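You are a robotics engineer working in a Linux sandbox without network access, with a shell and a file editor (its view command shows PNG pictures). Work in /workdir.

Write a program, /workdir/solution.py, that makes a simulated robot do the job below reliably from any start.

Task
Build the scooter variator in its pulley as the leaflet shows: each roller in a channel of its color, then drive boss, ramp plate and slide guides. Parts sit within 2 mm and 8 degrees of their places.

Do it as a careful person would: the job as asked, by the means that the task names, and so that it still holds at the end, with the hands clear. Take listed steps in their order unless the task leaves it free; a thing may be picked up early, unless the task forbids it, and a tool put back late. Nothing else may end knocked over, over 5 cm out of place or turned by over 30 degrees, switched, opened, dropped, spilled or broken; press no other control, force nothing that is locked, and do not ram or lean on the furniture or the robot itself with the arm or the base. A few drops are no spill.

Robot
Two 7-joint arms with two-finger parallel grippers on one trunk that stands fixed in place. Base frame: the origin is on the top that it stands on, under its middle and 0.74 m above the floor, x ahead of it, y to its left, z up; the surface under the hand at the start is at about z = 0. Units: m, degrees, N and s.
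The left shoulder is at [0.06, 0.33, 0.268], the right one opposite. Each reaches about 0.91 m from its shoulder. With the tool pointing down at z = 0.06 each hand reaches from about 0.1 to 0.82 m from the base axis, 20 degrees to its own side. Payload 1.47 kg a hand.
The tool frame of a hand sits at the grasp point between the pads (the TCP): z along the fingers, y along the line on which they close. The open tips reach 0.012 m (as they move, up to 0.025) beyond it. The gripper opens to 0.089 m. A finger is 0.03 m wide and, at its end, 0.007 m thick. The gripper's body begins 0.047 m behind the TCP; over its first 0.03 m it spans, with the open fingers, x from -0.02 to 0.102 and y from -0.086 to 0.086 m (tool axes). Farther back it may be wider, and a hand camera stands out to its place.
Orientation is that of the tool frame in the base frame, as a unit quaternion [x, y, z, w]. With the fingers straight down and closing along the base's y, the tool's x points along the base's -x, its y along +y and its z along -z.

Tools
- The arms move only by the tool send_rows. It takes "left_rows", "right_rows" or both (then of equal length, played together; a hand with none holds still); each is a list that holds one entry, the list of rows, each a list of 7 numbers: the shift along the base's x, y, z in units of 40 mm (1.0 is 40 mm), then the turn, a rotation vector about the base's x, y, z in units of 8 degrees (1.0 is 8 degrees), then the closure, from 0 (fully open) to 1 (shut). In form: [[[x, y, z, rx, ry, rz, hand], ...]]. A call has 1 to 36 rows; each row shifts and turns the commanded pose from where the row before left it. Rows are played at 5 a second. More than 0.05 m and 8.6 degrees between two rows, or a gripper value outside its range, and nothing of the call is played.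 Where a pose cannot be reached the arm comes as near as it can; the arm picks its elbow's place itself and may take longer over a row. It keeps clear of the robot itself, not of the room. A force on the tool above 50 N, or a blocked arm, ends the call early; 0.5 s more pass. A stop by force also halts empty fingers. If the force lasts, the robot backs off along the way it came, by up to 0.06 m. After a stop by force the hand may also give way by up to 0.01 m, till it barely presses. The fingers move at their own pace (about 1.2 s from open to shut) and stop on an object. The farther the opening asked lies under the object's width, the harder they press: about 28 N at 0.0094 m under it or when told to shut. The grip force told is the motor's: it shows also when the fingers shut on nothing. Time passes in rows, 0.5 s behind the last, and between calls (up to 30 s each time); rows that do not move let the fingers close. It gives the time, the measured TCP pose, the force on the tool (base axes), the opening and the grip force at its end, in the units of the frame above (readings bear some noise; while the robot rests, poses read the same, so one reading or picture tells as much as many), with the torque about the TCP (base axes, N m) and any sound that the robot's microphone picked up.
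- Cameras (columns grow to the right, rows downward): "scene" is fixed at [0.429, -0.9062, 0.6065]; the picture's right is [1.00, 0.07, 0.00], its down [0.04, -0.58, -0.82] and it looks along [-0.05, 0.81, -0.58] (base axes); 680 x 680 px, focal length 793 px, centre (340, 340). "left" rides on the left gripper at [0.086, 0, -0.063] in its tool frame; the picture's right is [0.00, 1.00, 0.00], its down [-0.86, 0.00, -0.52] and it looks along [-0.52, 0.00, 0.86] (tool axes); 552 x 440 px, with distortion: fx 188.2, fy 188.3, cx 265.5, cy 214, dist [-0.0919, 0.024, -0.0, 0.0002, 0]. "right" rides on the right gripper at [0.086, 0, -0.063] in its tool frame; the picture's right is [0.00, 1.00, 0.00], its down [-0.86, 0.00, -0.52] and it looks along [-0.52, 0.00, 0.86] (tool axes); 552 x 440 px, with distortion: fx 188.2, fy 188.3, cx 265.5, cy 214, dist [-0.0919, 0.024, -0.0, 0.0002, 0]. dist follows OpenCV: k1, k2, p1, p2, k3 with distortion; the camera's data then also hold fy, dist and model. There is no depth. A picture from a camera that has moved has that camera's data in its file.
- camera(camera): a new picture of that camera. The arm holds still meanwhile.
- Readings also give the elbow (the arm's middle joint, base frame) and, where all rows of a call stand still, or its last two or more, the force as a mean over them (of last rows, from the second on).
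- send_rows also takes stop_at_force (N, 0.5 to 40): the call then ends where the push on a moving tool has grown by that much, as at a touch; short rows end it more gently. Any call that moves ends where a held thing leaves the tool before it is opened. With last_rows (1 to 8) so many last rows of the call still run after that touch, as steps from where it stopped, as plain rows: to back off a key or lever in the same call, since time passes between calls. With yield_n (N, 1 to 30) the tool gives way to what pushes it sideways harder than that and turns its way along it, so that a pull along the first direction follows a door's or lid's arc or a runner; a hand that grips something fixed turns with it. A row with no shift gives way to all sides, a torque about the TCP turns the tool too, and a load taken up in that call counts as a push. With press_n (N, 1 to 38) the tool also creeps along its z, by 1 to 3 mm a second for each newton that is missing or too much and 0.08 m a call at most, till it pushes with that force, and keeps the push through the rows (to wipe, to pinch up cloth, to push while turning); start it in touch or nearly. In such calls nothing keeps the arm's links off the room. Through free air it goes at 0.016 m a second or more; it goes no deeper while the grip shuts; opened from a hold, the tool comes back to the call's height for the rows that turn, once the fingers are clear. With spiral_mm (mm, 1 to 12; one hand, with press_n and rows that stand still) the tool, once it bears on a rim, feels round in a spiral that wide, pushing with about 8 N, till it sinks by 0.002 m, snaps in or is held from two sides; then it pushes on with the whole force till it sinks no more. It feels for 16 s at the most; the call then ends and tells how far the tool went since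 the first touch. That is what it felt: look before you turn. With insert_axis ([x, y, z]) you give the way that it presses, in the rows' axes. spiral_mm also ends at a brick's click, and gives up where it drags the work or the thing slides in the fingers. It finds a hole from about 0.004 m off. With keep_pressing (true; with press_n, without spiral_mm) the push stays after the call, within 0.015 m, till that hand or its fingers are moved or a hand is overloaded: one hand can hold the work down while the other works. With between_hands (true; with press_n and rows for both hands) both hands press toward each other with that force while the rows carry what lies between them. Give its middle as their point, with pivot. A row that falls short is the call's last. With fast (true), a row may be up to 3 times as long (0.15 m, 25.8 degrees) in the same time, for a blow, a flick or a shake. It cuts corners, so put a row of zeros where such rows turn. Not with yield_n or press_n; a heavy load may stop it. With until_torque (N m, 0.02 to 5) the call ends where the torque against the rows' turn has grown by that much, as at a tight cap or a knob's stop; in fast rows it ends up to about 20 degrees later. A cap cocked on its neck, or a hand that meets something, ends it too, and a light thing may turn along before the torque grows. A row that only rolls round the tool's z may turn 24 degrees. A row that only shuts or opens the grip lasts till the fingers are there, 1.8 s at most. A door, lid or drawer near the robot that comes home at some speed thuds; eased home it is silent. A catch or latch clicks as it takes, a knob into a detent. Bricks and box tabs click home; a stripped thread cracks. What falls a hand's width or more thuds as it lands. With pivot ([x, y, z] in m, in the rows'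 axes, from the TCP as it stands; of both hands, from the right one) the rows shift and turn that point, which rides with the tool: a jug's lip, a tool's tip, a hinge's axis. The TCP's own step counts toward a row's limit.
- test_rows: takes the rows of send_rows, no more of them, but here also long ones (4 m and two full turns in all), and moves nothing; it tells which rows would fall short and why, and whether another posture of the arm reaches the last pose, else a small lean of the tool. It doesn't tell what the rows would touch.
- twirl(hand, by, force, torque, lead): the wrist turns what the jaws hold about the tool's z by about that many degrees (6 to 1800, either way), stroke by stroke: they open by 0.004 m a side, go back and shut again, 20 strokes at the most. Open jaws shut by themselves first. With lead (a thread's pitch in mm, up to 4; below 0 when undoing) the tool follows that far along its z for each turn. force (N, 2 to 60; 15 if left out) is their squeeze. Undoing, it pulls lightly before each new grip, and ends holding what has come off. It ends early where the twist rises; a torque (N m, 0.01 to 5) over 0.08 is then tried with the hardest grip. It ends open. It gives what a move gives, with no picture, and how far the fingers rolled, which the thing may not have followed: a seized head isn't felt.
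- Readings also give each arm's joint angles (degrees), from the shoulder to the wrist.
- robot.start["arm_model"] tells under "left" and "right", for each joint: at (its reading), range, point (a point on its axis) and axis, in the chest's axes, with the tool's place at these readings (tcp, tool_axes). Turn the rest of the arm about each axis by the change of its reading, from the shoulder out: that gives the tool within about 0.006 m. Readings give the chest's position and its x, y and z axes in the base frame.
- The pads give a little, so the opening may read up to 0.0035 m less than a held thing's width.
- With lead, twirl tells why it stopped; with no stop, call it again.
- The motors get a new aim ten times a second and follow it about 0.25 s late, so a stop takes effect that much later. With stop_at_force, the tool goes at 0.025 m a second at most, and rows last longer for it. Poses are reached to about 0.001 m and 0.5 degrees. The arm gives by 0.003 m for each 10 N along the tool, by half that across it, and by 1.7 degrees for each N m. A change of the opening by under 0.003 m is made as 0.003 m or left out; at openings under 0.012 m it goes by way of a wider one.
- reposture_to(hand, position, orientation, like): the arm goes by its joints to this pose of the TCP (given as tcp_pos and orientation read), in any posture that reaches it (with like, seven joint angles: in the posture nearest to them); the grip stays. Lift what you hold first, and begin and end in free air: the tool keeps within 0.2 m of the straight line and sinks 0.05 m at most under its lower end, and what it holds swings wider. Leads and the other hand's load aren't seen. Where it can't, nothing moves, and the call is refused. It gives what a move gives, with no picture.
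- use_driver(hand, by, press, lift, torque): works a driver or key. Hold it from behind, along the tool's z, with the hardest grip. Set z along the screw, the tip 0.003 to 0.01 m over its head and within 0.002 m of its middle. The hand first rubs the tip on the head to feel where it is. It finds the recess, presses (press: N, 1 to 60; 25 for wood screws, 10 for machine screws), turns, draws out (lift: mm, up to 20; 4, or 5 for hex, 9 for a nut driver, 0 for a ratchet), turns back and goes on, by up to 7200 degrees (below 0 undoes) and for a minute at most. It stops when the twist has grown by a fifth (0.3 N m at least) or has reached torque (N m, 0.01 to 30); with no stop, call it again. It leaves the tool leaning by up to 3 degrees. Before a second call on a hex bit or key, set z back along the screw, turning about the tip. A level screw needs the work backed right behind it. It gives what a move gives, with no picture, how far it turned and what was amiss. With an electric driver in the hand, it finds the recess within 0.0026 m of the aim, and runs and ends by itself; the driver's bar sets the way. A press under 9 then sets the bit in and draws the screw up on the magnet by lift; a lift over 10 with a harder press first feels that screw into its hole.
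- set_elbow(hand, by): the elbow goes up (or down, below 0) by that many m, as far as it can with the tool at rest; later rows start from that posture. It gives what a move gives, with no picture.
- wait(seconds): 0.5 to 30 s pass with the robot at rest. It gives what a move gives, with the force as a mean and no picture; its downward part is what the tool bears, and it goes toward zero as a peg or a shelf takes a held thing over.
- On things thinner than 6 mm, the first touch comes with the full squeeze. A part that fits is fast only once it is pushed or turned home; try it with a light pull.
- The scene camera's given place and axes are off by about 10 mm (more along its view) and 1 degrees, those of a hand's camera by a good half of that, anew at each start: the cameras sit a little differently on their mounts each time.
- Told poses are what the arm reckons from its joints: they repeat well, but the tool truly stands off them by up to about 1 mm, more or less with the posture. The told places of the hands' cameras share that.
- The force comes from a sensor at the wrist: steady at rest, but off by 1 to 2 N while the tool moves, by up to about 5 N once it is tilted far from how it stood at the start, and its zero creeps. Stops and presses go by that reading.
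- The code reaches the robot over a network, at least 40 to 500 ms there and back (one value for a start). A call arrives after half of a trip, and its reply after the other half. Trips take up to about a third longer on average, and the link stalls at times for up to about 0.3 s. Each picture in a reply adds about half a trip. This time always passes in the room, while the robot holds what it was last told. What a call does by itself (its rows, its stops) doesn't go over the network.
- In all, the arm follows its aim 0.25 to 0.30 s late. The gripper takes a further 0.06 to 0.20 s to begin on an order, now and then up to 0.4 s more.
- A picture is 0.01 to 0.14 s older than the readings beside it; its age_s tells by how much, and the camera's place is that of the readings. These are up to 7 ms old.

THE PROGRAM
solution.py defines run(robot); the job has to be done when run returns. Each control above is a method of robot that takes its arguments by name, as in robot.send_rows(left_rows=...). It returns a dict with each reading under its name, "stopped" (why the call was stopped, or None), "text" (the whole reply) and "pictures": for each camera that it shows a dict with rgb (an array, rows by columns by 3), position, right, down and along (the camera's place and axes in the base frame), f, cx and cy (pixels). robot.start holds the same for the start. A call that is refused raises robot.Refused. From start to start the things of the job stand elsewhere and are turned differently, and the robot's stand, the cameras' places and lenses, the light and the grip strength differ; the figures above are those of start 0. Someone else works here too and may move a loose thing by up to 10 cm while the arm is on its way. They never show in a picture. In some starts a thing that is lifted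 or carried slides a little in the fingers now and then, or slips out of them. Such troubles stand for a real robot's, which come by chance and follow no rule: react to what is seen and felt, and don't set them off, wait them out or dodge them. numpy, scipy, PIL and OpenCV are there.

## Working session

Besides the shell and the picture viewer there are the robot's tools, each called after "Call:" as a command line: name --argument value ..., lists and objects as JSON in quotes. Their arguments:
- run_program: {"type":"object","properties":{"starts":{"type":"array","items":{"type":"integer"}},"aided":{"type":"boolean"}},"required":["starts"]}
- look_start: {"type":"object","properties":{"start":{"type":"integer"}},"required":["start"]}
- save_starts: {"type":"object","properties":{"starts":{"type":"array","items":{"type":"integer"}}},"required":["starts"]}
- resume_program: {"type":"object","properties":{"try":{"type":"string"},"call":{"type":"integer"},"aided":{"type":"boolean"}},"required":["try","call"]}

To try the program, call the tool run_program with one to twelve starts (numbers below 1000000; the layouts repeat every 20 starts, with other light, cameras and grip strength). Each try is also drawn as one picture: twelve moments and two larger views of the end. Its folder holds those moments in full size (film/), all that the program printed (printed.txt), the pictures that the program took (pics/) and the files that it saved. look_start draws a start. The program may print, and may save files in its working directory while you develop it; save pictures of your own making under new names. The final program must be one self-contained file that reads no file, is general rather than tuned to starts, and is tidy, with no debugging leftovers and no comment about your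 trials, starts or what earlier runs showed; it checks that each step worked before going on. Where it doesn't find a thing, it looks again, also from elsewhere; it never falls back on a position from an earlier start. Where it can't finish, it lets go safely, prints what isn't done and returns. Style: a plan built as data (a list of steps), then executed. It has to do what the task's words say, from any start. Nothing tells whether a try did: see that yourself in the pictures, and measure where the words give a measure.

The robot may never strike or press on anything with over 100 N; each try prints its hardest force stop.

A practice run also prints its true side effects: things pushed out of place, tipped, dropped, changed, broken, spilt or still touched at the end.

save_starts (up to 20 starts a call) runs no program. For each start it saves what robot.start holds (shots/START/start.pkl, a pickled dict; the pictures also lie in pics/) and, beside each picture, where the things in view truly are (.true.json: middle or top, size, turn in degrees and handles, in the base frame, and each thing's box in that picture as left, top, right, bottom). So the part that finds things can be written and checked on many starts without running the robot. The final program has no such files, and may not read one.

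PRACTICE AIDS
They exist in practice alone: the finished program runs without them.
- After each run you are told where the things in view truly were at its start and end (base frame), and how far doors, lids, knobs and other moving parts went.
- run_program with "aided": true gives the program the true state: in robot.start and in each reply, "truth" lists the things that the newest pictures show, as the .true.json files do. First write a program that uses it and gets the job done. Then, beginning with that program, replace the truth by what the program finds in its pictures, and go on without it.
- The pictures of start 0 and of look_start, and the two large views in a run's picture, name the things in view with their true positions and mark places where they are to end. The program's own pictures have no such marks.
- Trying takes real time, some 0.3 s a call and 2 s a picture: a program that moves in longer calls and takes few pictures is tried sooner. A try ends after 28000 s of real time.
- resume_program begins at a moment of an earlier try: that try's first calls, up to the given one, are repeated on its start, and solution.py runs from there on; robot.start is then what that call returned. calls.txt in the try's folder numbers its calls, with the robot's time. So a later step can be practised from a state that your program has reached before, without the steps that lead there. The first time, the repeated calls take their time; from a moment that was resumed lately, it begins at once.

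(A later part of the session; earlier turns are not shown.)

```bash
cd /workdir; wc -l src/*; cat dev/build.sh; cat src/10_base.py src/20_view.py src/22_shapes.py
```

```text
   86 src/10_base.py
  131 src/20_view.py
  176 src/22_shapes.py
  180 src/24_pulley.py
   77 src/30_room.py
  169 src/32_parts.py
  184 src/40_hand.py
  130 src/45_grips.py
   80 src/50_checks.py
  610 src/60_shop.py
 1823 total
#!/bin/bash
cd /workdir
if [ "$1" = final ]; then cat src/*.py | grep -v '# dbg$' > solution.py; else cat src/*.py dev/debug.py $1 > solution.py; fi
python3 -c "import ast;ast.parse(open('solution.py').read())" && wc -l solution.py
"""Builds the scooter variator: rollers, drive boss, ramp plate, slide guides.

The hand cameras find every part by fitting its shape to the pictures; the pulley's colour
marks calibrate them. Lengths are in metres, angles in degrees, all in the base frame.
"""
import itertools
from collections import Counter
from contextlib import suppress
from dataclasses import dataclass, field, replace
from functools import cached_property

import cv2
import numpy as np
from scipy.ndimage import map_coordinates
from scipy.optimize import least_squares
from scipy.spatial.transform import Rotation

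MM = 0.001
UP = np.array([0.0, 0.0, 1.0])
HANDS = ("left", "right")


class Failed(Exception):
    """A step could not be carried out."""


class NoWay(Failed):
    """A hand cannot get where it should."""


class Dropped(Failed):
    """A part has left the fingers."""


# ---------------------------------------------------------------- geometry

def turn(axis, degrees):
    """Rotation matrix (or a stack of them) about the axis 'x', 'y' or 'z'."""
    angle = np.radians(np.asarray(degrees, float))
    k = "xyz".index(axis)
    i, j = (k + 1) % 3, (k + 2) % 3
    matrix = np.zeros(angle.shape + (3, 3))
    matrix[..., k, k] = 1
    matrix[..., i, i] = matrix[..., j, j] = np.cos(angle)
    matrix[..., j, i] = np.sin(angle)
    matrix[..., i, j] = -np.sin(angle)
    return matrix


def wrap(degrees, period=360):
    return (degrees + period / 2) % period - period / 2


def bearing(vector):
    vector = np.asarray(vector)
    return np.degrees(np.arctan2(vector[..., 1], vector[..., 0]))


def norm(vector):
    return np.linalg.norm(vector, axis=-1)


def polar(radius, degrees, z=0.0):
    radius, angle, z = np.broadcast_arrays(radius, np.radians(degrees), z)
    return np.stack([radius * np.cos(angle), radius * np.sin(angle), z], -1)


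def ring(radius, z, count):
    return polar(radius, np.arange(count) * 360 / count, z)


def lattice(*axes):
    """All combinations of the values on the axes, one to a row."""
    return np.stack(np.meshgrid(*axes, indexing="ij"), -1).reshape(-1, len(axes)).astype(float)


def span(half, step):
    return np.arange(-half, half + step / 2, step)


def placed(points, spots):
    """The points, set down at each spot (x, y, yaw)."""
    spots = np.asarray(spots, float)
    return points @ np.swapaxes(turn("z", spots[..., 2]), -1, -2) + (spots * [1, 1, 0])[..., None, :]


# ---------------------------------------------------------------- pictures

MAT_COLOUR = np.array([0.80, 1.0, 0.83], np.float32)


def ramp(value, zero, one):
    return np.clip((value - zero) / (one - zero), 0, 1)


def finger_reach(opening):
    """How far the finger tips stand out beyond the TCP."""
    return 0.0255 - 0.0135 * (opening / 0.089) ** 3


class View:
    """A hand camera's picture. mount is the camera's shift and turn from its told place."""

    def __init__(self, picture, mount, tool=None, opening=None):
        self.picture, self.tool, self.opening = picture, tool, opening
        self.size = np.array(picture["rgb"].shape[1::-1])
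        self.focal = np.array([picture["f"], picture.get("fy", picture["f"])])
        self.centre = np.array([picture["cx"], picture["cy"]])
        self.lens = np.array(picture.get("dist", np.zeros(5)), float)
        self.set_mount(mount)

    def set_mount(self, mount):
        told = np.column_stack([self.picture[name] for name in ("right", "down", "along")])
        told = Rotation.from_matrix(told)
        self.position = self.picture["position"] + told.apply(mount[:3])
        self.axes = (told * Rotation.from_rotvec(mount[3:], degrees=True)).as_matrix()

    def project(self, points):
        local = (points - self.position) @ self.axes
        depth = np.maximum(local[..., 2], 1e-3)
        x, y = local[..., 0] / depth, local[..., 1] / depth
        k1, k2, p1, p2, k3 = self.lens
        r2 = np.minimum(x * x + y * y, 9.0)
        scale = 1 + r2 * (k1 + r2 * (k2 + r2 * k3))
        bent = np.stack([x * scale + 2 * p1 * x * y + p2 * (r2 + 2 * x * x),
                         y * scale + 2 * p2 * x * y + p1 * (r2 + 2 * y * y)], -1)
        return bent * self.focal + self.centre

    def rays(self, pixels):
        pixels = np.asarray(pixels, float)
        flat = ((pixels - self.centre) / self.focal).reshape(-1, 1, 2)
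        flat = cv2.undistortPointsIter(flat, np.eye(3), self.lens, None, None, (3, 20, 1e-8))
        rays = np.column_stack([flat[:, 0], np.ones(len(flat))]) @ self.axes.T
        return (rays / norm(rays)[:, None]).reshape(pixels.shape[:-1] + (3,))

    def at_height(self, pixels, z):
        rays = self.rays(pixels)
        return self.position + rays * (z - self.position[2]) / np.minimum(rays[..., 2:], -1e-3)

    def sample(self, image, points):
        """The image's values where the points show; nan outside the picture."""
        pixels = np.rint(self.project(points))
        inside = ((pixels >= 0) & (pixels < self.size)).all(-1)
        pixels = np.clip(pixels, 0, self.size - 1).astype(int)
        return np.where(inside, image[pixels[..., 1], pixels[..., 0]], np.nan)

    def shows(self, material, points):
        """How much the points look like the material; nan where they are not seen."""
        return self.sample(np.where(self.clear, self.looks[material], np.nan), points)

    @cached_property
    def clear(self):
        """Where the hand's own fingers and body do not show."""
        clear = np.ones(self.size[::-1], np.uint8)
        clear[int(0.75 * self.size[1]):] = 0
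        if self.tool is not None:
            pad, tip = self.opening / 2, finger_reach(self.opening)
            for side in (-1, 1):
                finger = [(x, side * y, z) for x in (-0.0165, 0.0165) for y, z in (
                    (pad - 0.0008, tip + 0.001), (pad + 0.009, tip + 0.001), (pad + 0.016, tip - 0.035),
                    (pad - 0.0008, -0.05), (pad + 0.05, -0.05))]
                cv2.fillConvexPoly(clear, cv2.convexHull(np.int32(self.project(carry(self.tool, finger)))), 0)
        return clear > 0

    @cached_property
    def colours(self):
        """The picture, balanced on the green mat, whose brightness becomes 1."""
        rgb = self.picture["rgb"].astype(np.float32)
        red, green, blue = np.moveaxis(cv2.blur(rgb, (5, 5)), -1, 0)
        greenish = (green > 1.1 * red) & (green > blue) & (green < 1.6 * np.minimum(red, blue))
        if greenish.mean() < 0.01:
            return rgb / max(float(np.median(rgb)), 1.0)
        return rgb * (MAT_COLOUR / np.median(rgb[greenish], axis=0).clip(1))

    @cached_property
    def tints(self):
        """Greenness and, weakly, brightness: an image that shadows change little."""
        logs = np.log(cv2.GaussianBlur(self.colours, (0, 0), 0.5) + 0.15)
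        return logs @ np.float32([[-2, 0.2], [4, 0.2], [-2, 0.2]])

    @cached_property
    def looks(self):
        """For each material, how much each pixel looks like it (0 to 1)."""
        red, green, blue = np.moveaxis(cv2.GaussianBlur(self.colours, (0, 0), 0.8) + 0.02, -1, 0)
        r, b = red / green, blue / green
        neutral = ramp(np.minimum(r, b), 0.80, 0.88) * ramp(np.maximum(r, b), 0.88, 0.95) \
            * ramp(np.maximum(r, b), 1.25, 1.15)
        mat = ramp(np.maximum(r, b), 0.97, 0.90) * ramp(np.minimum(r, b), 0.60, 0.68) * ramp(green, 0.25, 0.35)
        gold = ramp(b, 0.62, 0.48) * ramp(r, 1.55, 1.42) * ramp(r, 0.9, 1.05)
        return {
            "mat": mat,
            "gold": gold,
            "steel": (1 - mat) * ramp(r - b, 0.45, 0.3),
            "paper": neutral * ramp(green, 0.55, 0.8),
            "grey": neutral * ramp(green, 0.35, 0.55),
            "dark": ramp(np.maximum(red, green), 0.62, 0.42) * (1 - gold),
            "red": ramp(r, 1.7, 2.3) * ramp(red, 0.3, 0.45) * ramp(b, 0.55, 0.7),
            "yellow": ramp(b, 0.42, 0.28) * ramp(r, 1.55, 1.42) * ramp(r, 0.9, 1.05),
        }


def match(views, pattern, spots):
    """How well a pattern of (points, material, weight) fits the views at each spot."""
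    total = np.zeros(len(spots))
    for points, material, weight in pattern:
        points = placed(points, spots)
        values = np.array([view.sample(view.looks[material], points) for view in views])
        seen = np.isfinite(values).sum((0, 2))
        total += weight * np.nansum(values, (0, 2)) / np.maximum(seen, values.shape[2])
    return total


def best_match(views, pattern, spots):
    scores = np.concatenate([match(views, pattern, spots[i:i + 4000]) for i in range(0, len(spots), 4000)])
    return spots[scores.argmax()], scores.max()


# ---------------------------------------------------------------- the parts' shapes

NOTCH_END, NOTCH_HALF_WIDTH = 40.0, 5.35     # in mm, like all figures of the shapes


@dataclass
class Solid:
    """A band between two loops of points, with a shade label for each face."""
    lower: np.ndarray
    upper: np.ndarray
    sides: list
    ends: tuple
    hollow: bool = False    # a gap with a shade of its own, which hides nothing


def tube(radius, z0, z1, sides, ends, count=24):
    return Solid(ring(radius, z0, count) * MM, ring(radius, z1, count) * MM,
                 [sides[i * len(sides) // count] for i in range(count)], ends)


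def slotted(back, half_width, half_slot, z):
    half = [(back, half_width), (7.5, half_width), (7.5, half_slot), (-0.8, half_slot)]
    return np.array([(x, -y, z) for x, y in half] + [(x, y, z) for x, y in half[::-1]]) * MM


def plate_outline(z):
    """The plate's rim, dipping at the six ramps, with a notch at 0, 120 and 240 degrees."""
    notch = [(r, side * NOTCH_HALF_WIDTH, z) for r, side in ((52.75, -1), (NOTCH_END, -1), (NOTCH_END, 1), (52.75, 1))]
    angles = np.array([12, 17, 30, 43, 48, 60, 72, 77, 90, 103, 108])
    dips = 6.5 * (abs(wrap(angles - 30, 60)) < 15)
    third = np.vstack([notch, polar(53, angles, z - dips)])
    return np.vstack([third @ turn("z", angle).T for angle in (0, 120, 240)]) * MM


SLOT = np.array([(-0.8, -2.3, 0), (7.5, -2.3, 0), (7.5, 2.3, 0), (-0.8, 2.3, 0)]) * MM
GUIDE_SIDES = [1, 2, 5, 6, 7, 2, 3, 4]
SHAPES = {
    "roller": [tube(10, -7.5, 7.5, [1], (2, 2)),
               *(tube(7, z, z + 0.01, [3], (3, 3), 16) for z in (-7.51, 7.5)),
               *(tube(2.5, z, z + 0.01, [4], (4, 4), 8) for z in (-7.52, 7.51))],
    "boss": [tube(13, 0, 32.5, [1, 2, 3, 4, 5, 6], (7, 7)), tube(16, 32.5, 34, [7], (7, 8)),
             tube(10, 34, 48.5, [9, 10, 11, 12, 13, 14], (7, 7)), tube(9.3, 48.5, 50, [15], (7, 16)),
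             tube(5.8, 50, 50.01, [17], (17, 17))],
    "plate": [Solid(plate_outline(6.5), plate_outline(9), [1] * 45, (1, 1)),
              tube(16, 9, 19, [1], (1, 1)), tube(11, 19, 19.01, [2], (2, 2))],
    "guide": [Solid(slotted(-4.7, 4.4, 3.1, 0), slotted(-5.5, 5.1, 2.2, 5), GUIDE_SIDES, (8, 8)),
              Solid(slotted(-7.5, 8.5, 2.2, 5), slotted(-7.5, 8.5, 2.2, 15), GUIDE_SIDES, (8, 9)),
              Solid(SLOT, SLOT + 0.015 * UP, [10] * 4, (10, 10), hollow=True)],
}


def frame(axes=np.eye(3), origin=(0, 0, 0)):
    matrix = np.eye(4)
    matrix[:3, :3], matrix[:3, 3] = axes, origin
    return matrix


def carry(matrix, points):
    return np.asarray(points) @ matrix[:3, :3].T + matrix[:3, 3]


def corners(shape):
    return np.vstack([loop for solid in shape for loop in (solid.lower, solid.upper)])


class Window:
    """The part of a view round a shape, to be compared with drawings of that shape."""
    FINE = 5

    def __init__(self, view, image, shape, where, margin):
        self.view, self.shape = view, shape
        pixels = view.project(carry(where, corners(shape)))
        self.low = np.clip(pixels.min(0) - margin, 0, view.size - 2).astype(int)
        high = np.clip(pixels.max(0) + margin + 1, self.low + 2, view.size).astype(int)
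        self.size = high - self.low
        crop = np.s_[self.low[1]:high[1], self.low[0]:high[0]]
        self.image = np.atleast_3d(image[crop]).astype(np.float32)
        outline = np.zeros(self.size[::-1], np.uint8)
        cv2.fillConvexPoly(outline, cv2.convexHull(np.int32(pixels - self.low)), 1)
        near = cv2.distanceTransform(1 - outline, cv2.DIST_L2, 3) <= margin
        self.used = near & view.clear[crop]

    def labels(self, where):
        canvas = np.zeros(self.size[::-1] * self.FINE, np.uint8)
        eye = carry(np.linalg.inv(where), self.view.position)
        for solid in sorted(self.shape, key=lambda s: (not s.hollow, -abs(eye[2] - (s.lower + s.upper)[:, 2].mean() / 2))):
            pixels = self.view.project(carry(where, [solid.lower, solid.upper]))
            lower, upper = np.rint(((pixels - self.low + 0.5) * self.FINE - 0.5) * 16).astype(np.int32)
            after = np.roll(np.arange(len(lower)), -1)
            middles = (solid.lower + solid.lower[after]) / 2
            normals = np.cross(solid.lower[after] - solid.lower, solid.upper - solid.lower)
            facing = ((eye - middles) * normals).sum(1) > 0
            for i in np.argsort(-norm(middles - eye)):
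                if facing[i]:
                    quad = np.array([lower[i], lower[after[i]], upper[after[i]], upper[i]])
                    cv2.fillConvexPoly(canvas, quad, solid.sides[i], shift=4)
            if eye[2] < solid.lower[:, 2].min():
                cv2.fillPoly(canvas, [lower], solid.ends[0], shift=4)
            if eye[2] > solid.upper[:, 2].max():
                cv2.fillPoly(canvas, [upper], solid.ends[1], shift=4)
        return canvas

    def blurred(self, image, sigma):
        return cv2.GaussianBlur(image, (0, 0), sigma).reshape(*self.used.shape, -1)[self.used]

    def drawing(self, labels, shades, sigma):
        shrunk = cv2.resize(shades[labels], tuple(self.size), interpolation=cv2.INTER_AREA)
        return self.blurred(shrunk, np.hypot(sigma, 0.5))

    def compare(self, where, sigma):
        """The shade of each face that fits best, and what then remains of the picture."""
        labels = self.labels(where)
        present = np.flatnonzero(np.bincount(labels.ravel()))
        cover = np.hstack([self.drawing(labels, np.float32(np.arange(20) == k), sigma) for k in present])
        seen = self.blurred(self.image, sigma)
        shades = np.zeros((20, seen.shape[1]), np.float32)
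        shades[:] = mean = seen.mean(0) if len(seen) else 0
        shades[present] += np.linalg.solve(cover.T @ cover + 0.05 * np.eye(len(present)), cover.T @ (seen - mean))
        return shades, seen - cover @ shades[present], seen - mean


@dataclass
class Fit:
    where: np.ndarray
    misfit: float       # the share of the picture's contrast that the shape leaves unexplained
    shades: np.ndarray


def nudged(where, twist, pivot):
    axes = Rotation.from_rotvec(twist[3:], degrees=True).as_matrix()
    return frame(axes, pivot - axes @ pivot + twist[:3]) @ where


def shift(direction, leeway=0.01):
    """A freedom for fit_shape: (trial step, likely size in steps)."""
    return np.r_[np.asarray(direction) * 0.3 * MM, 0, 0, 0], leeway / (0.3 * MM)


def spin(axis, leeway=30.0):
    return np.r_[0, 0, 0, np.asarray(axis) * 0.8], leeway / 0.8


ON_TOP = (shift([1, 0, 0]), shift([0, 1, 0]), spin(UP))


def fit_shape(views, paint, shape, where, freedoms=ON_TOP, blurs=(2.5, 1.3, 0.6)):
    """Moves the shape, within its freedoms, till its drawing matches paint(view) in all views."""
    steps = np.array([step for step, _ in freedoms])
    stiffness = np.array([leeway for _, leeway in freedoms]) ** -2.0
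    start, pivot = where, carry(where, corners(shape)).mean(0)
    moved = np.zeros(len(steps))
    images = [paint(view) for view in views]
    for sigma in blurs:
        windows = [Window(v, image, shape, where, 3 + 3 * sigma) for v, image in zip(views, images)]
        for _ in range(6):
            normal, pull = np.diag(stiffness), -stiffness * moved
            compared = [window.compare(where, sigma) for window in windows]
            for window, (shades, rest, _) in zip(windows, compared):
                if not len(rest):
                    continue
                ends = [[window.drawing(window.labels(nudged(start, (moved + way * unit) @ steps, pivot)), shades, sigma)
                         for way in (1, -1)] for unit in np.eye(len(steps))]
                slopes = np.array([(plus - minus).ravel() / 2 for plus, minus in ends])
                noise = (rest ** 2).mean() + 1e-6
                weights = 1 / (noise + rest.ravel() ** 2 / 6) / (8 + 12 * sigma ** 2)
                normal = normal + (slopes * weights) @ slopes.T
                pull = pull + (slopes * weights) @ rest.ravel()
            change = np.linalg.solve(normal, pull)
            moved = moved + change / max(1, abs(change).max() / (5 * sigma))
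            where = nudged(start, moved @ steps, pivot)
            if abs(change).max() < 0.15 * sigma:
                break
    misfit = sum((rest ** 2).sum() for _, rest, _ in compared) + 1e-6
    return Fit(where, misfit / (sum((all_ ** 2).sum() for _, _, all_ in compared) + 1e-6), compared[-1][0])
```

```bash
cd /workdir; cat src/60_shop.py
```

```text
# ---------------------------------------------------------------- the work

@dataclass(frozen=True)
class Step:
    kind: Kind
    angle: float = 0.0      # where its seat lies round the pulley

    def __str__(self):
        return self.kind.name + (f" at {self.angle:.0f} degrees" if self.kind not in (BOSS, PLATE) else "")


PLAN = [*(Step(RED, angle) for angle in CHANNELS["red"]),
        *(Step(YELLOW, angle) for angle in CHANNELS["yellow"]),
        Step(BOSS),
        Step(PLATE),
        *(Step(GUIDE, angle) for angle in FINS)]
TRIES_PER_STEP = 12

CELL = 0.01
CELLS = lattice(np.arange(0, 0.85, CELL), span(0.85, CELL), [0]).reshape(85, -1, 3)
ALL_ROUND = np.arange(0, 360, 20)


class Workshop:
    def __init__(self, robot):
        self.robot = robot
        self.hands = [Hand(robot, side) for side in HANDS]
        self.hand = self.room = self.pulley = None      # the working hand, the Room, the pulley's spot
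        self.parts, self.done = [], set()
        self.touched = False        # the work may have changed since it was last checked
        self.misses = Counter()     # how often a hand has found no way to a step's seat
        self.bare = np.zeros(CELLS.shape[:2], bool)

    def sector(self, step):
        """The frame on the pulley's axis whose x points to the step's seat."""
        return pulley_frame(self.pulley) @ frame(turn("z", step.angle))

    def seats(self, step):
        seat = SEATS[step.kind.shape]
        return [self.sector(step) @ frame(axes, seat.origin) for axes in seat.turns]

    def mark(self, step, done):
        self.done = self.done | {step} if done else self.done - {step}

    # ------------------------------------------------------------ getting about

    def posts(self, but=None):
        """What stands on the mat, but for one part; for a part astray, the pulley in detail."""
        posts = [part.post for part in self.parts if part is not but and part.doubt < DOUBTFUL and not part.astray]
        if but is None or not but.astray:
            return posts + [(*self.pulley[:2], *size) for size in ((0.061, 0.066), (0.068, 0.027), (0.081, 0.014))]
        relief = [(0, 0, 0.06, 0.0405), (0, 0, 0.02, HUB_Z), *((0.0585, a, 0.002, RIM_Z) for a in range(0, 360, 5)),
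                  *((r, a, 0.0015, FIN_Z) for r, a in lattice([0.0475, 0.052, 0.056], FINS))]
        for step in self.done:
            relief += {"roller": [(0.03, step.angle, 0.009, 0.046)], "boss": [(0, 0, 0.016, 0.05), (0, 0, 0.01, 0.066)],
                       "plate": [(0, 0, 0.053, PLATE_TOP), (0, 0, 0.016, 0.064)],
                       "guide": [(GUIDE_RADIUS, step.angle, 0.0105, GUIDE_TOP)]}[step.kind.shape]
        return posts + [(*carry(pulley_frame(self.pulley), polar(r, a))[:2], *size) for r, a, *size in relief]

    def gaps(self, poses, balls, posts=(), leaflet_margin=LEAFLET_MARGIN):
        return (self.room.gap(ball_centres(poses, balls), posts, leaflet_margin) - balls[:, 3]).min(-1)

    def slack(self, hand, poses):
        """How far the arm is from its own limits, from the wall and from the other arm."""
        flange = poses[..., :3] - FLANGE * tool_axes(poses)[..., 2]
        return np.minimum.reduce([hand.slack(poses), (self.room.wall_gap(hand.elbow(poses)) - 0.08) / 0.04,
                                  (norm((flange - self.other(hand).shoulder)[..., :2]) - 0.175) / 0.06])

    def ease(self, hand, poses):
        """How well the poses suit the arm: below 0 not at all, 1 at best."""
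        return np.minimum(self.slack(hand, poses), self.gaps(poses, HAND_BALLS) / 0.015)

    def roominess(self, hand, places):
        """The ease with which the upright hand works at these places, from any side."""
        yaws = bearing(places - hand.shoulder)[:, None] + 180 + span(110, 55)
        poses = np.concatenate([places[:, None].repeat(yaws.shape[1], 1), np.stack([yaws, 0 * yaws], -1)], -1)
        return self.ease(hand, poses).min(-1)

    def ways(self, hand, goal, gate):
        """The ways to a pose that keep clear of the room and of the arm's limits."""
        balls = hand.balls()
        for way in hand.ways(hand.pose, goal, gate):
            poses = np.vstack([way[0], in_steps(way, 0.02, 10)])
            if all(spare.min() >= min(0.0, spare[0]) for spare in (self.gaps(poses, balls), self.slack(hand, poses))):
                yield way

    def travel(self, hand, options, gate=None):
        """Goes to the first pose of the first option whose poses are all in reach; returns its index."""
        ways = ((index, way) for index, poses in enumerate(options[:60])
                for way in itertools.islice(self.ways(hand, poses[0], gate), 3 if gate else 1))
        for index, way in itertools.islice(ways, 15):
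            if hand.reaches([*way, *options[index][1:]]):
                if hand.move(*way) or norm(hand.pose[:3] - way[-1, :3]) > 0.008:
                    raise Failed(f"the {hand.side} hand was stopped on its way")
                return index
        raise NoWay(f"the {hand.side} hand finds no way")

    def visit(self, hand, poses, merit=0.0):
        """Goes to the one of these poses that is best to reach."""
        ease = self.ease(hand, poses)
        merit = merit + ease - abs(hand.roll(poses) - hand.roll(hand.pose)) / 300
        self.travel(hand, [[poses[i]] for i in np.argsort(-merit) if ease[i] > 0])

    def park(self, hand):
        """Swings the arm up and outward, as far as the room lets it."""
        out, radius, roll = lattice(np.arange(-45, 121, 15), [0.25, 0.4], [-45, 45]).T
        headings = np.sign(hand.shoulder[1]) * out
        places = hand.shoulder * [1, 1, 0] + polar(radius, headings, 0.62 - 0.65 * radius)
        self.visit(hand, np.column_stack([places, headings + 180 + roll, 0 * roll]), out / 30 + 5 * radius)

    def other(self, hand):
        return next(other for other in self.hands if other is not hand)

    def nearest_hand(self):
        return min(self.hands, key=lambda hand: norm(hand.shoulder[:2] - self.pulley[:2]))

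    def take_over(self, hand):
        """Makes this the working hand, with the other out of its way."""
        if hand is not self.hand:
            self.park(self.other(hand))
            self.hand = hand
        if not hand.calibrated:
            self.calibrate(hand)

    # ------------------------------------------------------------ looking

    def note(self, view):
        """Remembers the bare mat and the loose parts that the view shows."""
        mat, steep = view.shows("mat", CELLS), norm((CELLS - view.position)[..., :2]) < 1.3 * view.position[2]
        self.bare = np.where(steep & np.isfinite(mat), mat > 0.5, self.bare)
        self.parts = [part for part in self.parts if not gone(view, part)]
        for part in (part for kind in KINDS for part in blobs(view, kind)):
            hidden = self.room.leaflet_gap(np.linspace(view.position, part.position, 30)).min() < 0
            taken = any(norm(part.position[:2] - post[:2]) < post[2] for post in [*ROBOT_POSTS, (*self.pulley[:2], 0.082)])
            if hidden or taken or self.room.wall_gap(part.position) < 0.1:
                continue
            known = [other for other in self.parts if other.kind is part.kind
                     and norm((other.position - part.position)[:2]) < part.kind.radius + 0.012]
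            if not known:
                self.parts.append(part)
            elif part.doubt < known[0].doubt + 0.05 and known[0].where is None:
                known[0].position, known[0].doubt = part.position, part.doubt

    def look_round(self):
        """Finds the leaflet and the pulley, turning the wrists for other views if need be."""
        views = [hand.view_in(self.robot.start) for hand in self.hands]
        for swing in (40, -80, None):
            leaflet, leaflet_fit = find_leaflet(views)
            pulley, pulley_fit = spot_pulley(views, lattice(np.arange(0.1, 0.7, 0.006), span(0.6, 0.006), [0]))
            print("  first look", leaflet.round(3), round(leaflet_fit, 2), pulley.round(3), round(pulley_fit, 2))  # dbg
            if min(leaflet_fit, pulley_fit) > (1.8 if swing else 1.2):
                break
            if swing is None:
                raise Failed("the leaflet and the pulley are not seen")
            for hand in self.hands:
                hand.move(hand.pose + [0, 0, 0, swing, 0])
                views.append(hand.look())
        self.room, self.pulley = Room(leaflet), np.r_[pulley, 0.0]
        for view in views:
            self.room.note_mat(view)
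        for view in views:
            self.note(view)

    def calibrate(self, hand):
        """Looks at the pulley from several sides, to learn how the camera sits on the hand."""
        views, spots = [], []
        centre, yaws, rim_only = self.pulley, np.arange(0, 120, 3), Step(PLATE) in self.done
        for k, roll in enumerate(np.linspace(100, -100, 5) * (1 if hand.roll(hand.pose) > 0 else -1)):
            radius, aside, twist = lattice([0.04, 0.02], np.arange(-180, 180, 30), [-30, 0, 30]).T
            places = polar(radius, 144 * k + aside, (0.115, 0.145)[k % 2]) + [*centre[:2], 0]
            poses = np.column_stack([places, bearing(places - hand.shoulder) + 180 + roll + twist, 0 * twist])
            try:
                self.visit(hand, poses, 30 * radius - abs(aside) / 200 - abs(twist) / 100)
            except NoWay:
                continue
            view = hand.look()
            spot, fit = match_marks(view, centre, 0.03, yaws, rim_only, span(0.016, 0.008))
            if fit > 0.3:
                views.append(view)
                spots.append(spot)
                centre, yaws = spots[0], spots[0][2] + span(9, 3)
        if len(views) < 3:
            raise Failed("the pulley's marks are not seen")
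        spot, mount, agreeing = fit_pulley(views, spots, hand.mount, rim_only)
        print("  calibrated", hand.side, spot.round(4), mount.round(4), agreeing, len(views))  # dbg
        if self.other(hand).calibrated:
            spot[2] = self.pulley[2] + wrap(spot[2] - self.pulley[2], 120)
        self.pulley, hand.mount = spot, mount
        if agreeing < (25 if rim_only else 60):
            raise Failed("the pulley's marks are not seen clearly")
        hand.calibrated = True
        for view in views:
            self.note(view)

    def see_pulley(self, view, rim_only):
        """Follows the pulley, which has some play in its stand; returns whether its marks are seen."""
        for reach, swing in ((0.002, 6), (0.008, 60)):
            guesses = [self.pulley, match_marks(view, self.pulley, reach, self.pulley[2] + span(swing, 3), rim_only)[0]]
            spot, _, agreeing = max((fit_pulley([view], [guess], rim_only=rim_only) for guess in guesses), key=lambda fit: fit[2])
            print("    pulley", ((spot - self.pulley) * [1000, 1000, 1, 1000]).round(2), agreeing)  # dbg
            if agreeing >= 16:
                self.pulley = spot
                return True
        return False

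    def look_at(self, hand, point, aheads=(0.08, 0.055, 0.03), yaws=ALL_ROUND, height=0.1):
        """A view of the point, with the TCP that far ahead of it. At 0.086 the camera is right above."""
        yaw, ahead, z = lattice(yaws, aheads, [height, height + 0.06]).T
        poses = np.column_stack([polar(ahead, yaw, z) + [*point[:2], 0], yaw, 0 * yaw])
        self.visit(hand, poses, 30 * ahead - 15 * z)
        return hand.look()

    def promising(self, kind):
        return [part for part in self.parts if part.kind is kind and part.doubt < DOUBTFUL and len(part.refused) < 4]

    def search(self, kind):
        """Takes pictures from high up, from one place after another, till such a part shows."""
        known = len(self.promising(kind))
        for hand, aside, yaw in itertools.product((self.hand, self.other(self.hand)), (0, 0.25), (0, 120, 240)):
            self.take_over(hand)
            places = self.pulley[:2] + lattice(span(0.3, 0.1), span(0.3, 0.1))
            poses = np.column_stack([places, np.tile([0.28, yaw + 60 * (aside > 0), 0], (len(places), 1))])
            try:
                self.visit(hand, poses, -8 * norm(places - self.pulley[:2] - polar(aside, yaw + 60)[:2]))
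            except NoWay:
                continue
            view = hand.look()
            self.room.note_mat(view)
            self.note(view)
            if len(self.promising(kind)) > known:
                return

    def examine(self, hand, part):
        """Looks at a part from close by, from above and from the side; returns the view from above."""
        kind, views, points = part.kind, [], []
        for aheads in ((0.08, 0.055, 0.03), (0.0, -0.02, -0.05)):
            views.append(self.look_at(hand, part.position, aheads))
            near = [seen.position for seen in blobs(views[-1], kind) if norm(seen.position - part.position) < 0.035]
            part.position = min(near, key=lambda position: norm(position - part.position), default=part.position)
            if not near and not points:
                part.where, part.doubt = None, part.doubt + 2 * DOUBTFUL
                self.note(views[0])
                raise Failed(f"the {kind.name} is not where it was seen")
            points.append(part.position)
        centre, miss = crossing(views, points)
        fit = identify(views, kind, centre if miss < 0.004 else points[0])
        print("    examined", (centre * 1000).round(1), round(miss * 1000, 1), (fit.where[:3, 3] * 1000).round(1), bearing(fit.where[:3, 0]).round(1), "up", fit.where[2, :3].round(2), round(fit.misfit, 3))  # dbg
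        if fit.misfit > 0.45:
            part.where, part.doubt = None, part.doubt + 2 * DOUBTFUL
            raise Failed(f"what seemed a {kind.name} does not look like one")
        part.where, part.doubt = fit.where, 0.0
        part.position = carry(fit.where, corners(kind.solids)).mean(0)
        part.clutter = clutter_round(views, kind, fit.where)
        self.note(views[0])
        return views[0]

    def guide_sits(self, hand, step):
        """Whether the guide is in its place and at its height, seen from above and from the side."""
        middle, radial = self.seats(step)[0][:3, 3], self.pulley[2] + step.angle
        views = [self.look_at(hand, middle, height=0.11),
                 self.look_at(hand, middle, [0.016], radial + lattice([-90, 90], span(15, 15)).sum(1), 0.11)]
        above, aside = (guide_misses(view, self.sector(step)) for view in views)
        print("    guide", step.angle, (above * 1000).round(1), (aside * 1000).round(1))  # dbg
        return (abs(above) < 0.0025).all() and ((aside > -0.0013) & (aside < 0.0025)).all()

    def review(self):
        """Checks the work. Whatever seems amiss gets a second look, from another side."""
        expected, yaws = set(self.done), ALL_ROUND
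        for _ in range(2):
            view = self.look_at(self.hand, self.pulley, [0.055], yaws, 0.11)
            yaws = self.hand.pose[3] + np.arange(60, 301, 20)
            self.inspect(view)
            if self.done == expected and not any(part.astray for part in self.parts):
< truncated lines 274-340 >
...          cramped = np.minimum(self.gaps(poses, balls, part.clutter, margin), gaps).clip(None, 0.002) - 0.002
            merit = ease + hold + 250 * cramped + 30 * spare - abs(poses[:, 4]) / (25 if direct else 80)
            merit -= sum(1.0 * (abs(wrap(poses[:, 3] - yaw)) < 25) for yaw in part.tried)
            if not direct:
                x, _, z = (where[:3, 2] @ tool_axes(poses)).T
                leans = np.radians(np.linspace(LEANS[0], LEANS[-1], 19))[:, None]
                merit -= tilt_of(kind, np.sin(leans) * x - np.cos(leans) * z).min(0) / 15 + 3
            for i in range(len(poses)):
                ending = self.endings(hand, step, load_of(kind, tool_frame(poses[i]), where), poses[i])[1] if direct else [0]
                if np.isfinite(ending).any():
                    found.append((merit[i] + np.nanmax(ending), Grasp(poses[i], pinch.width, pinch.width + spare)))
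        return sorted(found, key=lambda option: -option[0])

    def choose(self, step, parts):
        """The part to take next, the hand for it, and whether it can go straight to its seat."""
        choices = []
        for direct, part, hand in itertools.product((True, False), parts, self.hands):
            grasps = self.grasps(hand, step, part, direct)
            if grasps:
                merit = grasps[0][0] + 0.7 * (hand is self.hand) + 8 * part.astray - 2 * part.doubt
                setbacks = part.refused.count((hand.side, direct)) + direct * self.misses[step, hand]
                choices.append((merit - 2.5 * setbacks, part, hand, direct))
        print("    choices", [(round(float(m), 1), p.position[:2].round(2).tolist(), h.side, d) for m, p, h, d in sorted(choices, key=lambda c: -c[0])[:3]])  # dbg
        return max(choices, key=lambda choice: choice[0])[1:] if choices else None

    # ------------------------------------------------------------ handling

    def pick(self, hand, step, part, direct, from_above):
        kind, where = part.kind, part.where
        grasps = [grasp for _, grasp in self.grasps(hand, step, part, direct)]
        grasp = grasps[self.travel(hand, [[hand.aloft(grasp.pose), grasp.pose] for grasp in grasps])]
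        part.tried.append(grasp.pose[3])
        hand.set_opening(grasp.opening)
        hand.move(hand.aloft(grasp.pose, carry(where, corners(kind.solids))[:, 2].max() + 0.012), step=0.02, rest=2)
        if from_above is not None:
            view = hand.look()
            where = refit([from_above, view], kind, where).where
            print("    again", ((where - part.where)[:3, 3] * 1000).round(1), round(float(misfit_of([view], kind, where)), 3), "grasp", grasp.pose[3:].round(), grasp.width, grasp.opening)  # dbg
            if misfit_of([view], kind, where) > 0.45 or norm((where - part.where)[:2, 3]) > 0.003:
                part.where = None
                part.refused.pop()
                raise Failed(f"the {kind.name} has moved")
            where = rested(kind, where)
        pose = pose_of(where @ np.linalg.inv(part.where) @ tool_frame(grasp.pose))
        hand.move(raised(pose, hand.pose[2] - pose[2] - 0.005), step=0.015, rest=2)
        if part.astray:
            if hand.feel_to(pose, 4):
                hand.move(raised(hand.pose, 0.0015))
        elif hand.feel_to(raised(pose, 0.004), 5) or hand.move(pose, step=0.002, rest=2):
            raise Failed(f"the fingers met something beside the {kind.name}")
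        hand.set_opening(0.0)
        print("    gripped", hand.opening, ((hand.pose - pose)[:3] * 1000).round(1), hand.force)  # dbg
        if abs(hand.opening - grasp.width) > (0.002 if direct else 0.011):
            hand.set_opening(grasp.opening)
            raise Failed(f"the fingers missed the {kind.name}")
        self.parts.remove(part)
        hand.load = load_of(kind, hand.tool, where)
        if hand.feel_to(raised(hand.pose, 0.015), 15) if part.astray else hand.move(hand.aloft(hand.pose)):
            self.let_go(hand, 0.006)
            raise Failed(f"the {kind.name} is caught")

    def set_down(self, hand, step):
        """Puts the load on a free place of the mat, as upright as the hand can turn it."""
        load = hand.load
        free = CELL * cv2.distanceTransform(self.bare.astype(np.uint8), cv2.DIST_L2, 5)[::3, ::3]
        places = CELLS[::3, ::3][free > load.kind.radius + 0.03]
        places = places[self.room.gap(places + 0.005 * UP, self.posts()) > 0.004]
        seat = self.seats(step)[0][None, :3, 3] + 0.03 * UP
        taker = max(self.hands, key=lambda taker: self.roominess(taker, seat)[0] - self.misses[step, taker] + 0.5 * (taker is hand))
        roominess = 2 * self.roominess(taker, places + 0.025 * UP) + self.roominess(hand, places + 0.025 * UP)
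        crowding = (0.16 - norm(places[:, :2] - self.pulley[:2])).clip(0)
        cost = 3 * norm(places[:, :2] - hand.pose[:2]) - roominess + 10 * crowding
        index, yaw, lean = lattice(np.argsort(cost)[:25], np.arange(0, 360, 30), np.arange(-42, 55, 6)).T
        poses = np.column_stack([places[index.astype(int)], yaw, lean])
        axes, balls = tool_axes(poses), hand_balls(hand.opening + 0.012)
        part_low = (load.points @ axes[:, 2].T).min(0)
        hand_low = (balls[:, :3] @ axes[:, 2].T - balls[:, 3:]).min(0)
        poses[:, :3] -= axes @ load.points.mean(0) * [1, 1, 0] + np.minimum(part_low, hand_low)[:, None] * UP
        ease = np.minimum(self.ease(hand, poses), self.gaps(raised(poses, 0.016), balls, self.posts()) / 0.015)
        crosswise = abs(np.sin(np.radians(bearing(axes @ load.where[:3, 0]) - bearing(poses[:, :3] - taker.shoulder))))
        merit = ease + crosswise - cost[index.astype(int)] - tilt_of(load.kind, axes[:, 2] @ load.where[:3, 2]) / 10 \
            - 200 * (part_low - hand_low).clip(0) - abs(lean) / 100 - abs(hand.roll(poses) - hand.roll(hand.pose)) / 400
        poses = [poses[i] for i in np.argsort(-merit) if ease[i] > 0]
        pose = poses[self.travel(hand, [[hand.aloft(pose), pose] for pose in poses[:60]])]
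        hand.move(raised(pose, 0.022))
        hand.feel_to(raised(pose, -0.008), 4)
        print("    set down", pose.round(3), ((hand.pose - pose)[:3] * 1000).round(1))  # dbg
        self.parts.append(Part(load.kind, carry(hand.tool, load.points).mean(0), 0.0))
        self.let_go(hand, 0.012)

    def let_go(self, hand, spare):
        hand.load = None
        hand.set_opening(hand.opening + spare)
        hand.move(hand.aloft(hand.pose), step=0.012)
        hand.set_opening(FULL_OPENING)

    # ------------------------------------------------------------ seating

    def lower(self, hand, step, turned, height):
        """Feels the load down from that height above its seat; returns whether it got there."""
        seat, pose = SEATS[step.kind.shape], self.endings(hand, step, hand.load, hand.pose)[0][turned]
        if hand.pose[2] > pose[2] + height:
            hand.home_in(raised(pose, height))
        else:
            hand.move(raised(pose, height), step=0.01, rest=2)
        hand.feel_to(pose, seat.force)
        print("    down", ((hand.pose - pose) * [1000, 1000, 1000, 1, 1]).round(1), hand.force)  # dbg
        return hand.pose[2] - pose[2] < seat.leeway

    def seat_straight(self, hand, step, turned):
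        self.see_pulley(hand.look(), False)
        return self.lower(hand, step, turned, SEATS[step.kind.shape].entry)

    def seat_plate(self, hand, step, turned):
        """Lowers the plate, and does so again till its notches are seen to be round the fins."""
        down = False
        for leeway in (0, 0.7, 0.7, 1.4, 1.4):
            view, held = hand.look(), hand.tool @ hand.load.where
            self.see_pulley(view, True)
            plate, agreeing = fit_plate(view, held)
            plate = held if agreeing < 20 else frame(plate[:3, :3], held[:3, 3]) if down else plate
            twist = wrap(bearing(plate[:3, 0]) - self.pulley[2] - FINS[0], 120)
            print("    plate", agreeing, round(twist, 2), ((plate - held)[:3, 3] * 1000).round(1), (plate[2, 3] * 1000).round(1))  # dbg
            if down and abs(twist) < leeway:
                return True
            hand.load.where = np.linalg.inv(hand.tool) @ plate
            down = self.lower(hand, step, turned, 0.005 if down else SEATS["plate"].entry)
        return False

    def seat_guide(self, hand, step, _):
        """Slips the guide over its fin, shifts it to the plate's notch, and slides it home."""
        view = hand.look()
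        self.see_pulley(view, True)
        plate, agreeing = fit_plate(view, self.seats(Step(PLATE))[0])
        aside = np.clip(notch_offsets(self.pulley, plate)[step.angle][1], -MM, MM) * (agreeing >= 15)
        print("    notch", agreeing, round(aside * 1000, 2))  # dbg
        seat, place = SEATS["guide"], self.seats(step)[0]

        def at(outward, sideways, height):
            return hand.load.pose_for(place @ frame(origin=(outward, sideways, height)))

        def offset():
            return carry(np.linalg.inv(place) @ hand.tool, hand.load.where[:3, 3])

        hand.home_in(at(-1.5 * MM, 0, seat.entry))
        for inward, sideways in ((0.4 * MM, aside), (MM, 1.5 * aside), (0.4 * MM, aside - MM), (0.4 * MM, aside + MM)):
            blocked = hand.feel_to(at(-1.5 * MM, sideways / 2, 8 * MM), seat.force) and offset()[2] > 10 * MM
            print("      on fin", blocked, (offset() * 1000).round(1), (hand.force @ place[:3, :3]).round(1))  # dbg
            if not blocked:
                hand.feel_to(at(3 * MM, sideways, 7.5 * MM), 2.5)
                outward = offset()[0] - inward
                print("      against", (offset() * 1000).round(1), (hand.force @ place[:3, :3]).round(1))  # dbg
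                blocked = hand.feel_to(at(outward, sideways, 3.5 * MM), seat.force)
                print("      foot in", blocked, (offset() * 1000).round(1), (hand.force @ place[:3, :3]).round(1))  # dbg
                if not blocked:
                    hand.feel_to(at(outward - 0.5 * MM, 0, 0), seat.force)
                    print("      home", (offset() * 1000).round(1), (hand.force @ place[:3, :3]).round(1))  # dbg
                    if offset()[2] < seat.leeway:
                        return True
            print("      slide True, again")  # dbg
            hand.move(raised(hand.pose, seat.entry - offset()[2]), at(-1.5 * MM, 0, seat.entry), step=0.004, rest=2)
        return False

    def seat(self, hand, step):
        poses, merit = self.endings(hand, step, hand.load, hand.pose)
        order = [i for i in np.argsort(-merit) if np.isfinite(merit[i])]
        gate = None if step.kind in (BOSS, PLATE) else (self.pulley[:2], 0.11)
        try:
            turned = order[self.travel(hand, [[hand.aloft(poses[i]), poses[i]] for i in order], gate)]
        except NoWay:
            self.misses[step, hand] += 1
            raise
        method = {PLATE: self.seat_plate, GUIDE: self.seat_guide}.get(step.kind, self.seat_straight)
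        if not method(hand, step, turned):
            raise Failed(f"the {step.kind.name} does not go in")
        self.done.add(step)
        self.let_go(hand, 0.0032 if step.kind.shape == "roller" else 0.008)

    # ------------------------------------------------------------ the steps

    def attempt(self, step):
        """One try at a step: a part is taken, and either seated or set down for a better grasp."""
        self.take_over(self.hand or self.nearest_hand())
        choice = self.choose(step, self.promising(step.kind))
        if not choice:
            self.search(step.kind)
            choice = self.choose(step, [part for part in self.parts if part.kind is step.kind])
        if not choice:
            raise Failed(f"no {step.kind.name} is in reach")
        part, hand, direct = choice
        part.refused.append((hand.side, direct))
        self.take_over(hand)
        if part.astray:
            self.touched = True
            self.pick(hand, step, part, False, None)
            return self.set_down(hand, step)
        from_above = self.examine(hand, part)
        part.refused.pop()
        choice = self.choose(step, [part])
        if not choice:
            part.refused.append((hand.side, direct))
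            raise Failed(f"the {step.kind.name} cannot be grasped")
        if choice[1] is hand:
            part.refused.append((hand.side, choice[2]))
            self.pick(hand, step, part, choice[2], from_above)
            self.touched = choice[2]
            self.seat(hand, step) if choice[2] else self.set_down(hand, step)

    def free_hand(self, step):
        """Empties the working hand, lifts it clear, and looks what has become of its part."""
        hand, place = self.hand, self.hand.pose[:3]
        with suppress(Dropped):
            hand.move(hand.aloft(hand.pose), step=0.01)
            if hand.load:
                self.set_down(hand, step)
        hand.move(hand.aloft(hand.pose), step=0.01)
        hand.set_opening(FULL_OPENING)
        with suppress(NoWay):
            self.note(self.look_at(hand, place, [0.03], height=0.16))

    def settle(self, step):
        """Follows every try, so that the next starts with an empty hand and the work checked."""
        if self.hand and self.hand.closure > 0:
            self.touched = True
            self.free_hand(step)
        for hand in [self.hand, self.hand, self.other(self.hand)] * self.touched:
            with suppress(Failed):
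                self.take_over(hand)
                self.review()
                self.touched = False
                return
        if self.touched:
            raise Failed("the work cannot be checked")

    def withdraw(self):
        """Leaves the hands empty and clear of the work."""
        hand = self.hand
        if hand.load:
            hand.load = None
            hand.feel_to(hand.pose * [1, 1, 0, 1, 1], 4)
            self.let_go(hand, 0.012)
        hand.move(hand.aloft(hand.pose, 0.12))


def execute(shop, plan):
    """Works through the plan, in its order but for parts that are alike, till all is seen to be done."""
    tries = Counter()
    while waiting := [step for step in plan if step not in shop.done]:
        step = min((step for step in waiting if step.kind is waiting[0].kind), key=lambda step: tries[step] // 3)
        if tries[step] >= TRIES_PER_STEP:
            raise Failed(f"the {step} has failed {tries[step]} times")
        tries[step] += 1
        print(step)  # dbg
        try:
            shop.attempt(step)
        except Failed as trouble:
            print(f"{step}: {trouble}")
        shop.settle(step)


def run(robot):
    shop = Workshop(robot)
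    try:
        shop.look_round()
        execute(shop, PLAN)
    except (Failed, robot.Refused) as trouble:
        print("Giving up:", trouble)
    if shop.hand:
        shop.withdraw()
    missing = [str(step) for step in PLAN if step not in shop.done]
    print("Not done: " + ", ".join(missing) if missing else "The variator is built.")
```

```bash
cd /workdir; sed -n 270,345p src/60_shop.py
```

```text
            view = self.look_at(self.hand, self.pulley, [0.055], yaws, 0.11)
            yaws = self.hand.pose[3] + np.arange(60, 301, 20)
            self.inspect(view)
            if self.done == expected and not any(part.astray for part in self.parts):
                break

    def inspect(self, view):
        """Learns from a view down on the pulley which steps are done and what lies astray on it."""
        closed = covered(view, self.pulley)
        if not self.see_pulley(view, closed):
            raise Failed("the pulley's marks are not seen")
        self.note(view)
        plates = list(lumps(view, PLATE, self.pulley))
        taken = [step for step in PLAN if step.kind is GUIDE and closed and notch_taken(view, self.sector(step))]
        for step in PLAN:
            if step.kind is GUIDE:
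                self.mark(step, step in taken and self.guide_sits(self.hand, step))
            elif step.kind is PLATE:
                self.mark(step, closed and ((taken and step in self.done) or plate_sits(view, self.pulley)))
            elif not plates:
                sector = self.sector(step)
                self.mark(step, boss_sits(view, sector) if step.kind is BOSS else roller_sits(view, sector, step.kind))

        strays = [(GUIDE, frame(origin=0.003 * UP) @ self.seats(step)[0]) for step in taken if step not in self.done]
        if plates and Step(PLATE) not in self.done:
            strays = [(PLATE, plates[0])]
        for kind in (GUIDE,) if Step(PLATE) in self.done else () if plates else (RED, YELLOW):
            seated = [carry(self.sector(step), [SEATED_RADIUS[kind.shape], 0, 0])
                      for step in [*self.done, *taken] if step.kind is kind]
            strays += [(kind, where) for where in lumps(view, kind, self.pulley)
                       if all(norm((where[:3, 3] - place)[:2]) > 0.009 for place in seated)]
        earlier = [part for part in self.parts if part.astray]
        self.parts = [part for part in self.parts if not part.astray]
        for kind, where in strays:
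            same = [part for part in earlier if norm(part.position - where[:3, 3]) < 0.005]
            self.parts += same[:1] or [Part(kind, where[:3, 3], 0.0, where, astray=True)]
            print("    astray", kind.name, (carry(np.linalg.inv(pulley_frame(self.pulley)), where[:3, 3]) * 1000).round(1))  # dbg

    # ------------------------------------------------------------ planning

    def endings(self, hand, step, load, start):
        """For each way of seating the load: the hand's pose and its merit, nan if out of reach."""
        poses = np.array([load.pose_for(seat) for seat in self.seats(step)])
        poses[:, 2] += FINGER_HALF_WIDTH * np.sin(np.radians(abs(poses[:, 4])))
        ease = self.ease(hand, poses)
        merit = ease - abs(poses[:, 4]) / 15 - abs(hand.roll(poses) - hand.roll(start)) / 600
        return poses, np.where(ease > 0, merit, np.nan)

    def grasps(self, hand, step, part, direct):
        """The hand's grasps of a part with their merits, the best first.

        Direct ones lead straight to the seat; the others set it down better first."""
        kind = part.kind
        usual = frame(ATTITUDES[kind.shape][0][0], part.position * [1, 1, kind.shape == "roller"])
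        where = usual if part.where is None else part.where
        if direct and (part.astray or tilt_of(kind, where[2, 2]) > (15 if kind.shape == "roller" else 3)):
            return []
        found, posts = [], self.posts(but=part)
        if carry(where, corners(kind.solids))[:, 2].min() > REST_Z / 2 and not part.astray:
            posts.append((*part.position[:2], 0.04, REST_BARS_Z + 0.002))
        margin = min(LEAFLET_MARGIN, self.room.leaflet_gap(part.position) - 0.008)
        for pinch, spare in itertools.product(PINCHES[kind.shape][:1 if direct else None], (0.014, 0.007)):
            if pinch.cost and len(found) > 40:
                break
            poses, hold = pinch_poses(kind, pinch, where, direct)
            ease = self.ease(hand, poses)
            poses, hold, ease = poses[ease > 0], hold[ease > 0], ease[ease > 0]
            balls = np.vstack([hand_balls(pinch.width + spare), hand_balls(pinch.width)])
            gaps = self.gaps(poses, balls, posts, margin)
            poses, hold, ease, gaps = poses[gaps > 0], hold[gaps > 0], ease[gaps > 0], gaps[gaps > 0]
            cramped = np.minimum(self.gaps(poses, balls, part.clutter, margin), gaps).clip(None, 0.002) - 0.002
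            merit = ease + hold + 250 * cramped + 30 * spare - abs(poses[:, 4]) / (25 if direct else 80)
            merit -= sum(1.0 * (abs(wrap(poses[:, 3] - yaw)) < 25) for yaw in part.tried)
            if not direct:
                x, _, z = (where[:3, 2] @ tool_axes(poses)).T
                leans = np.radians(np.linspace(LEANS[0], LEANS[-1], 19))[:, None]
```

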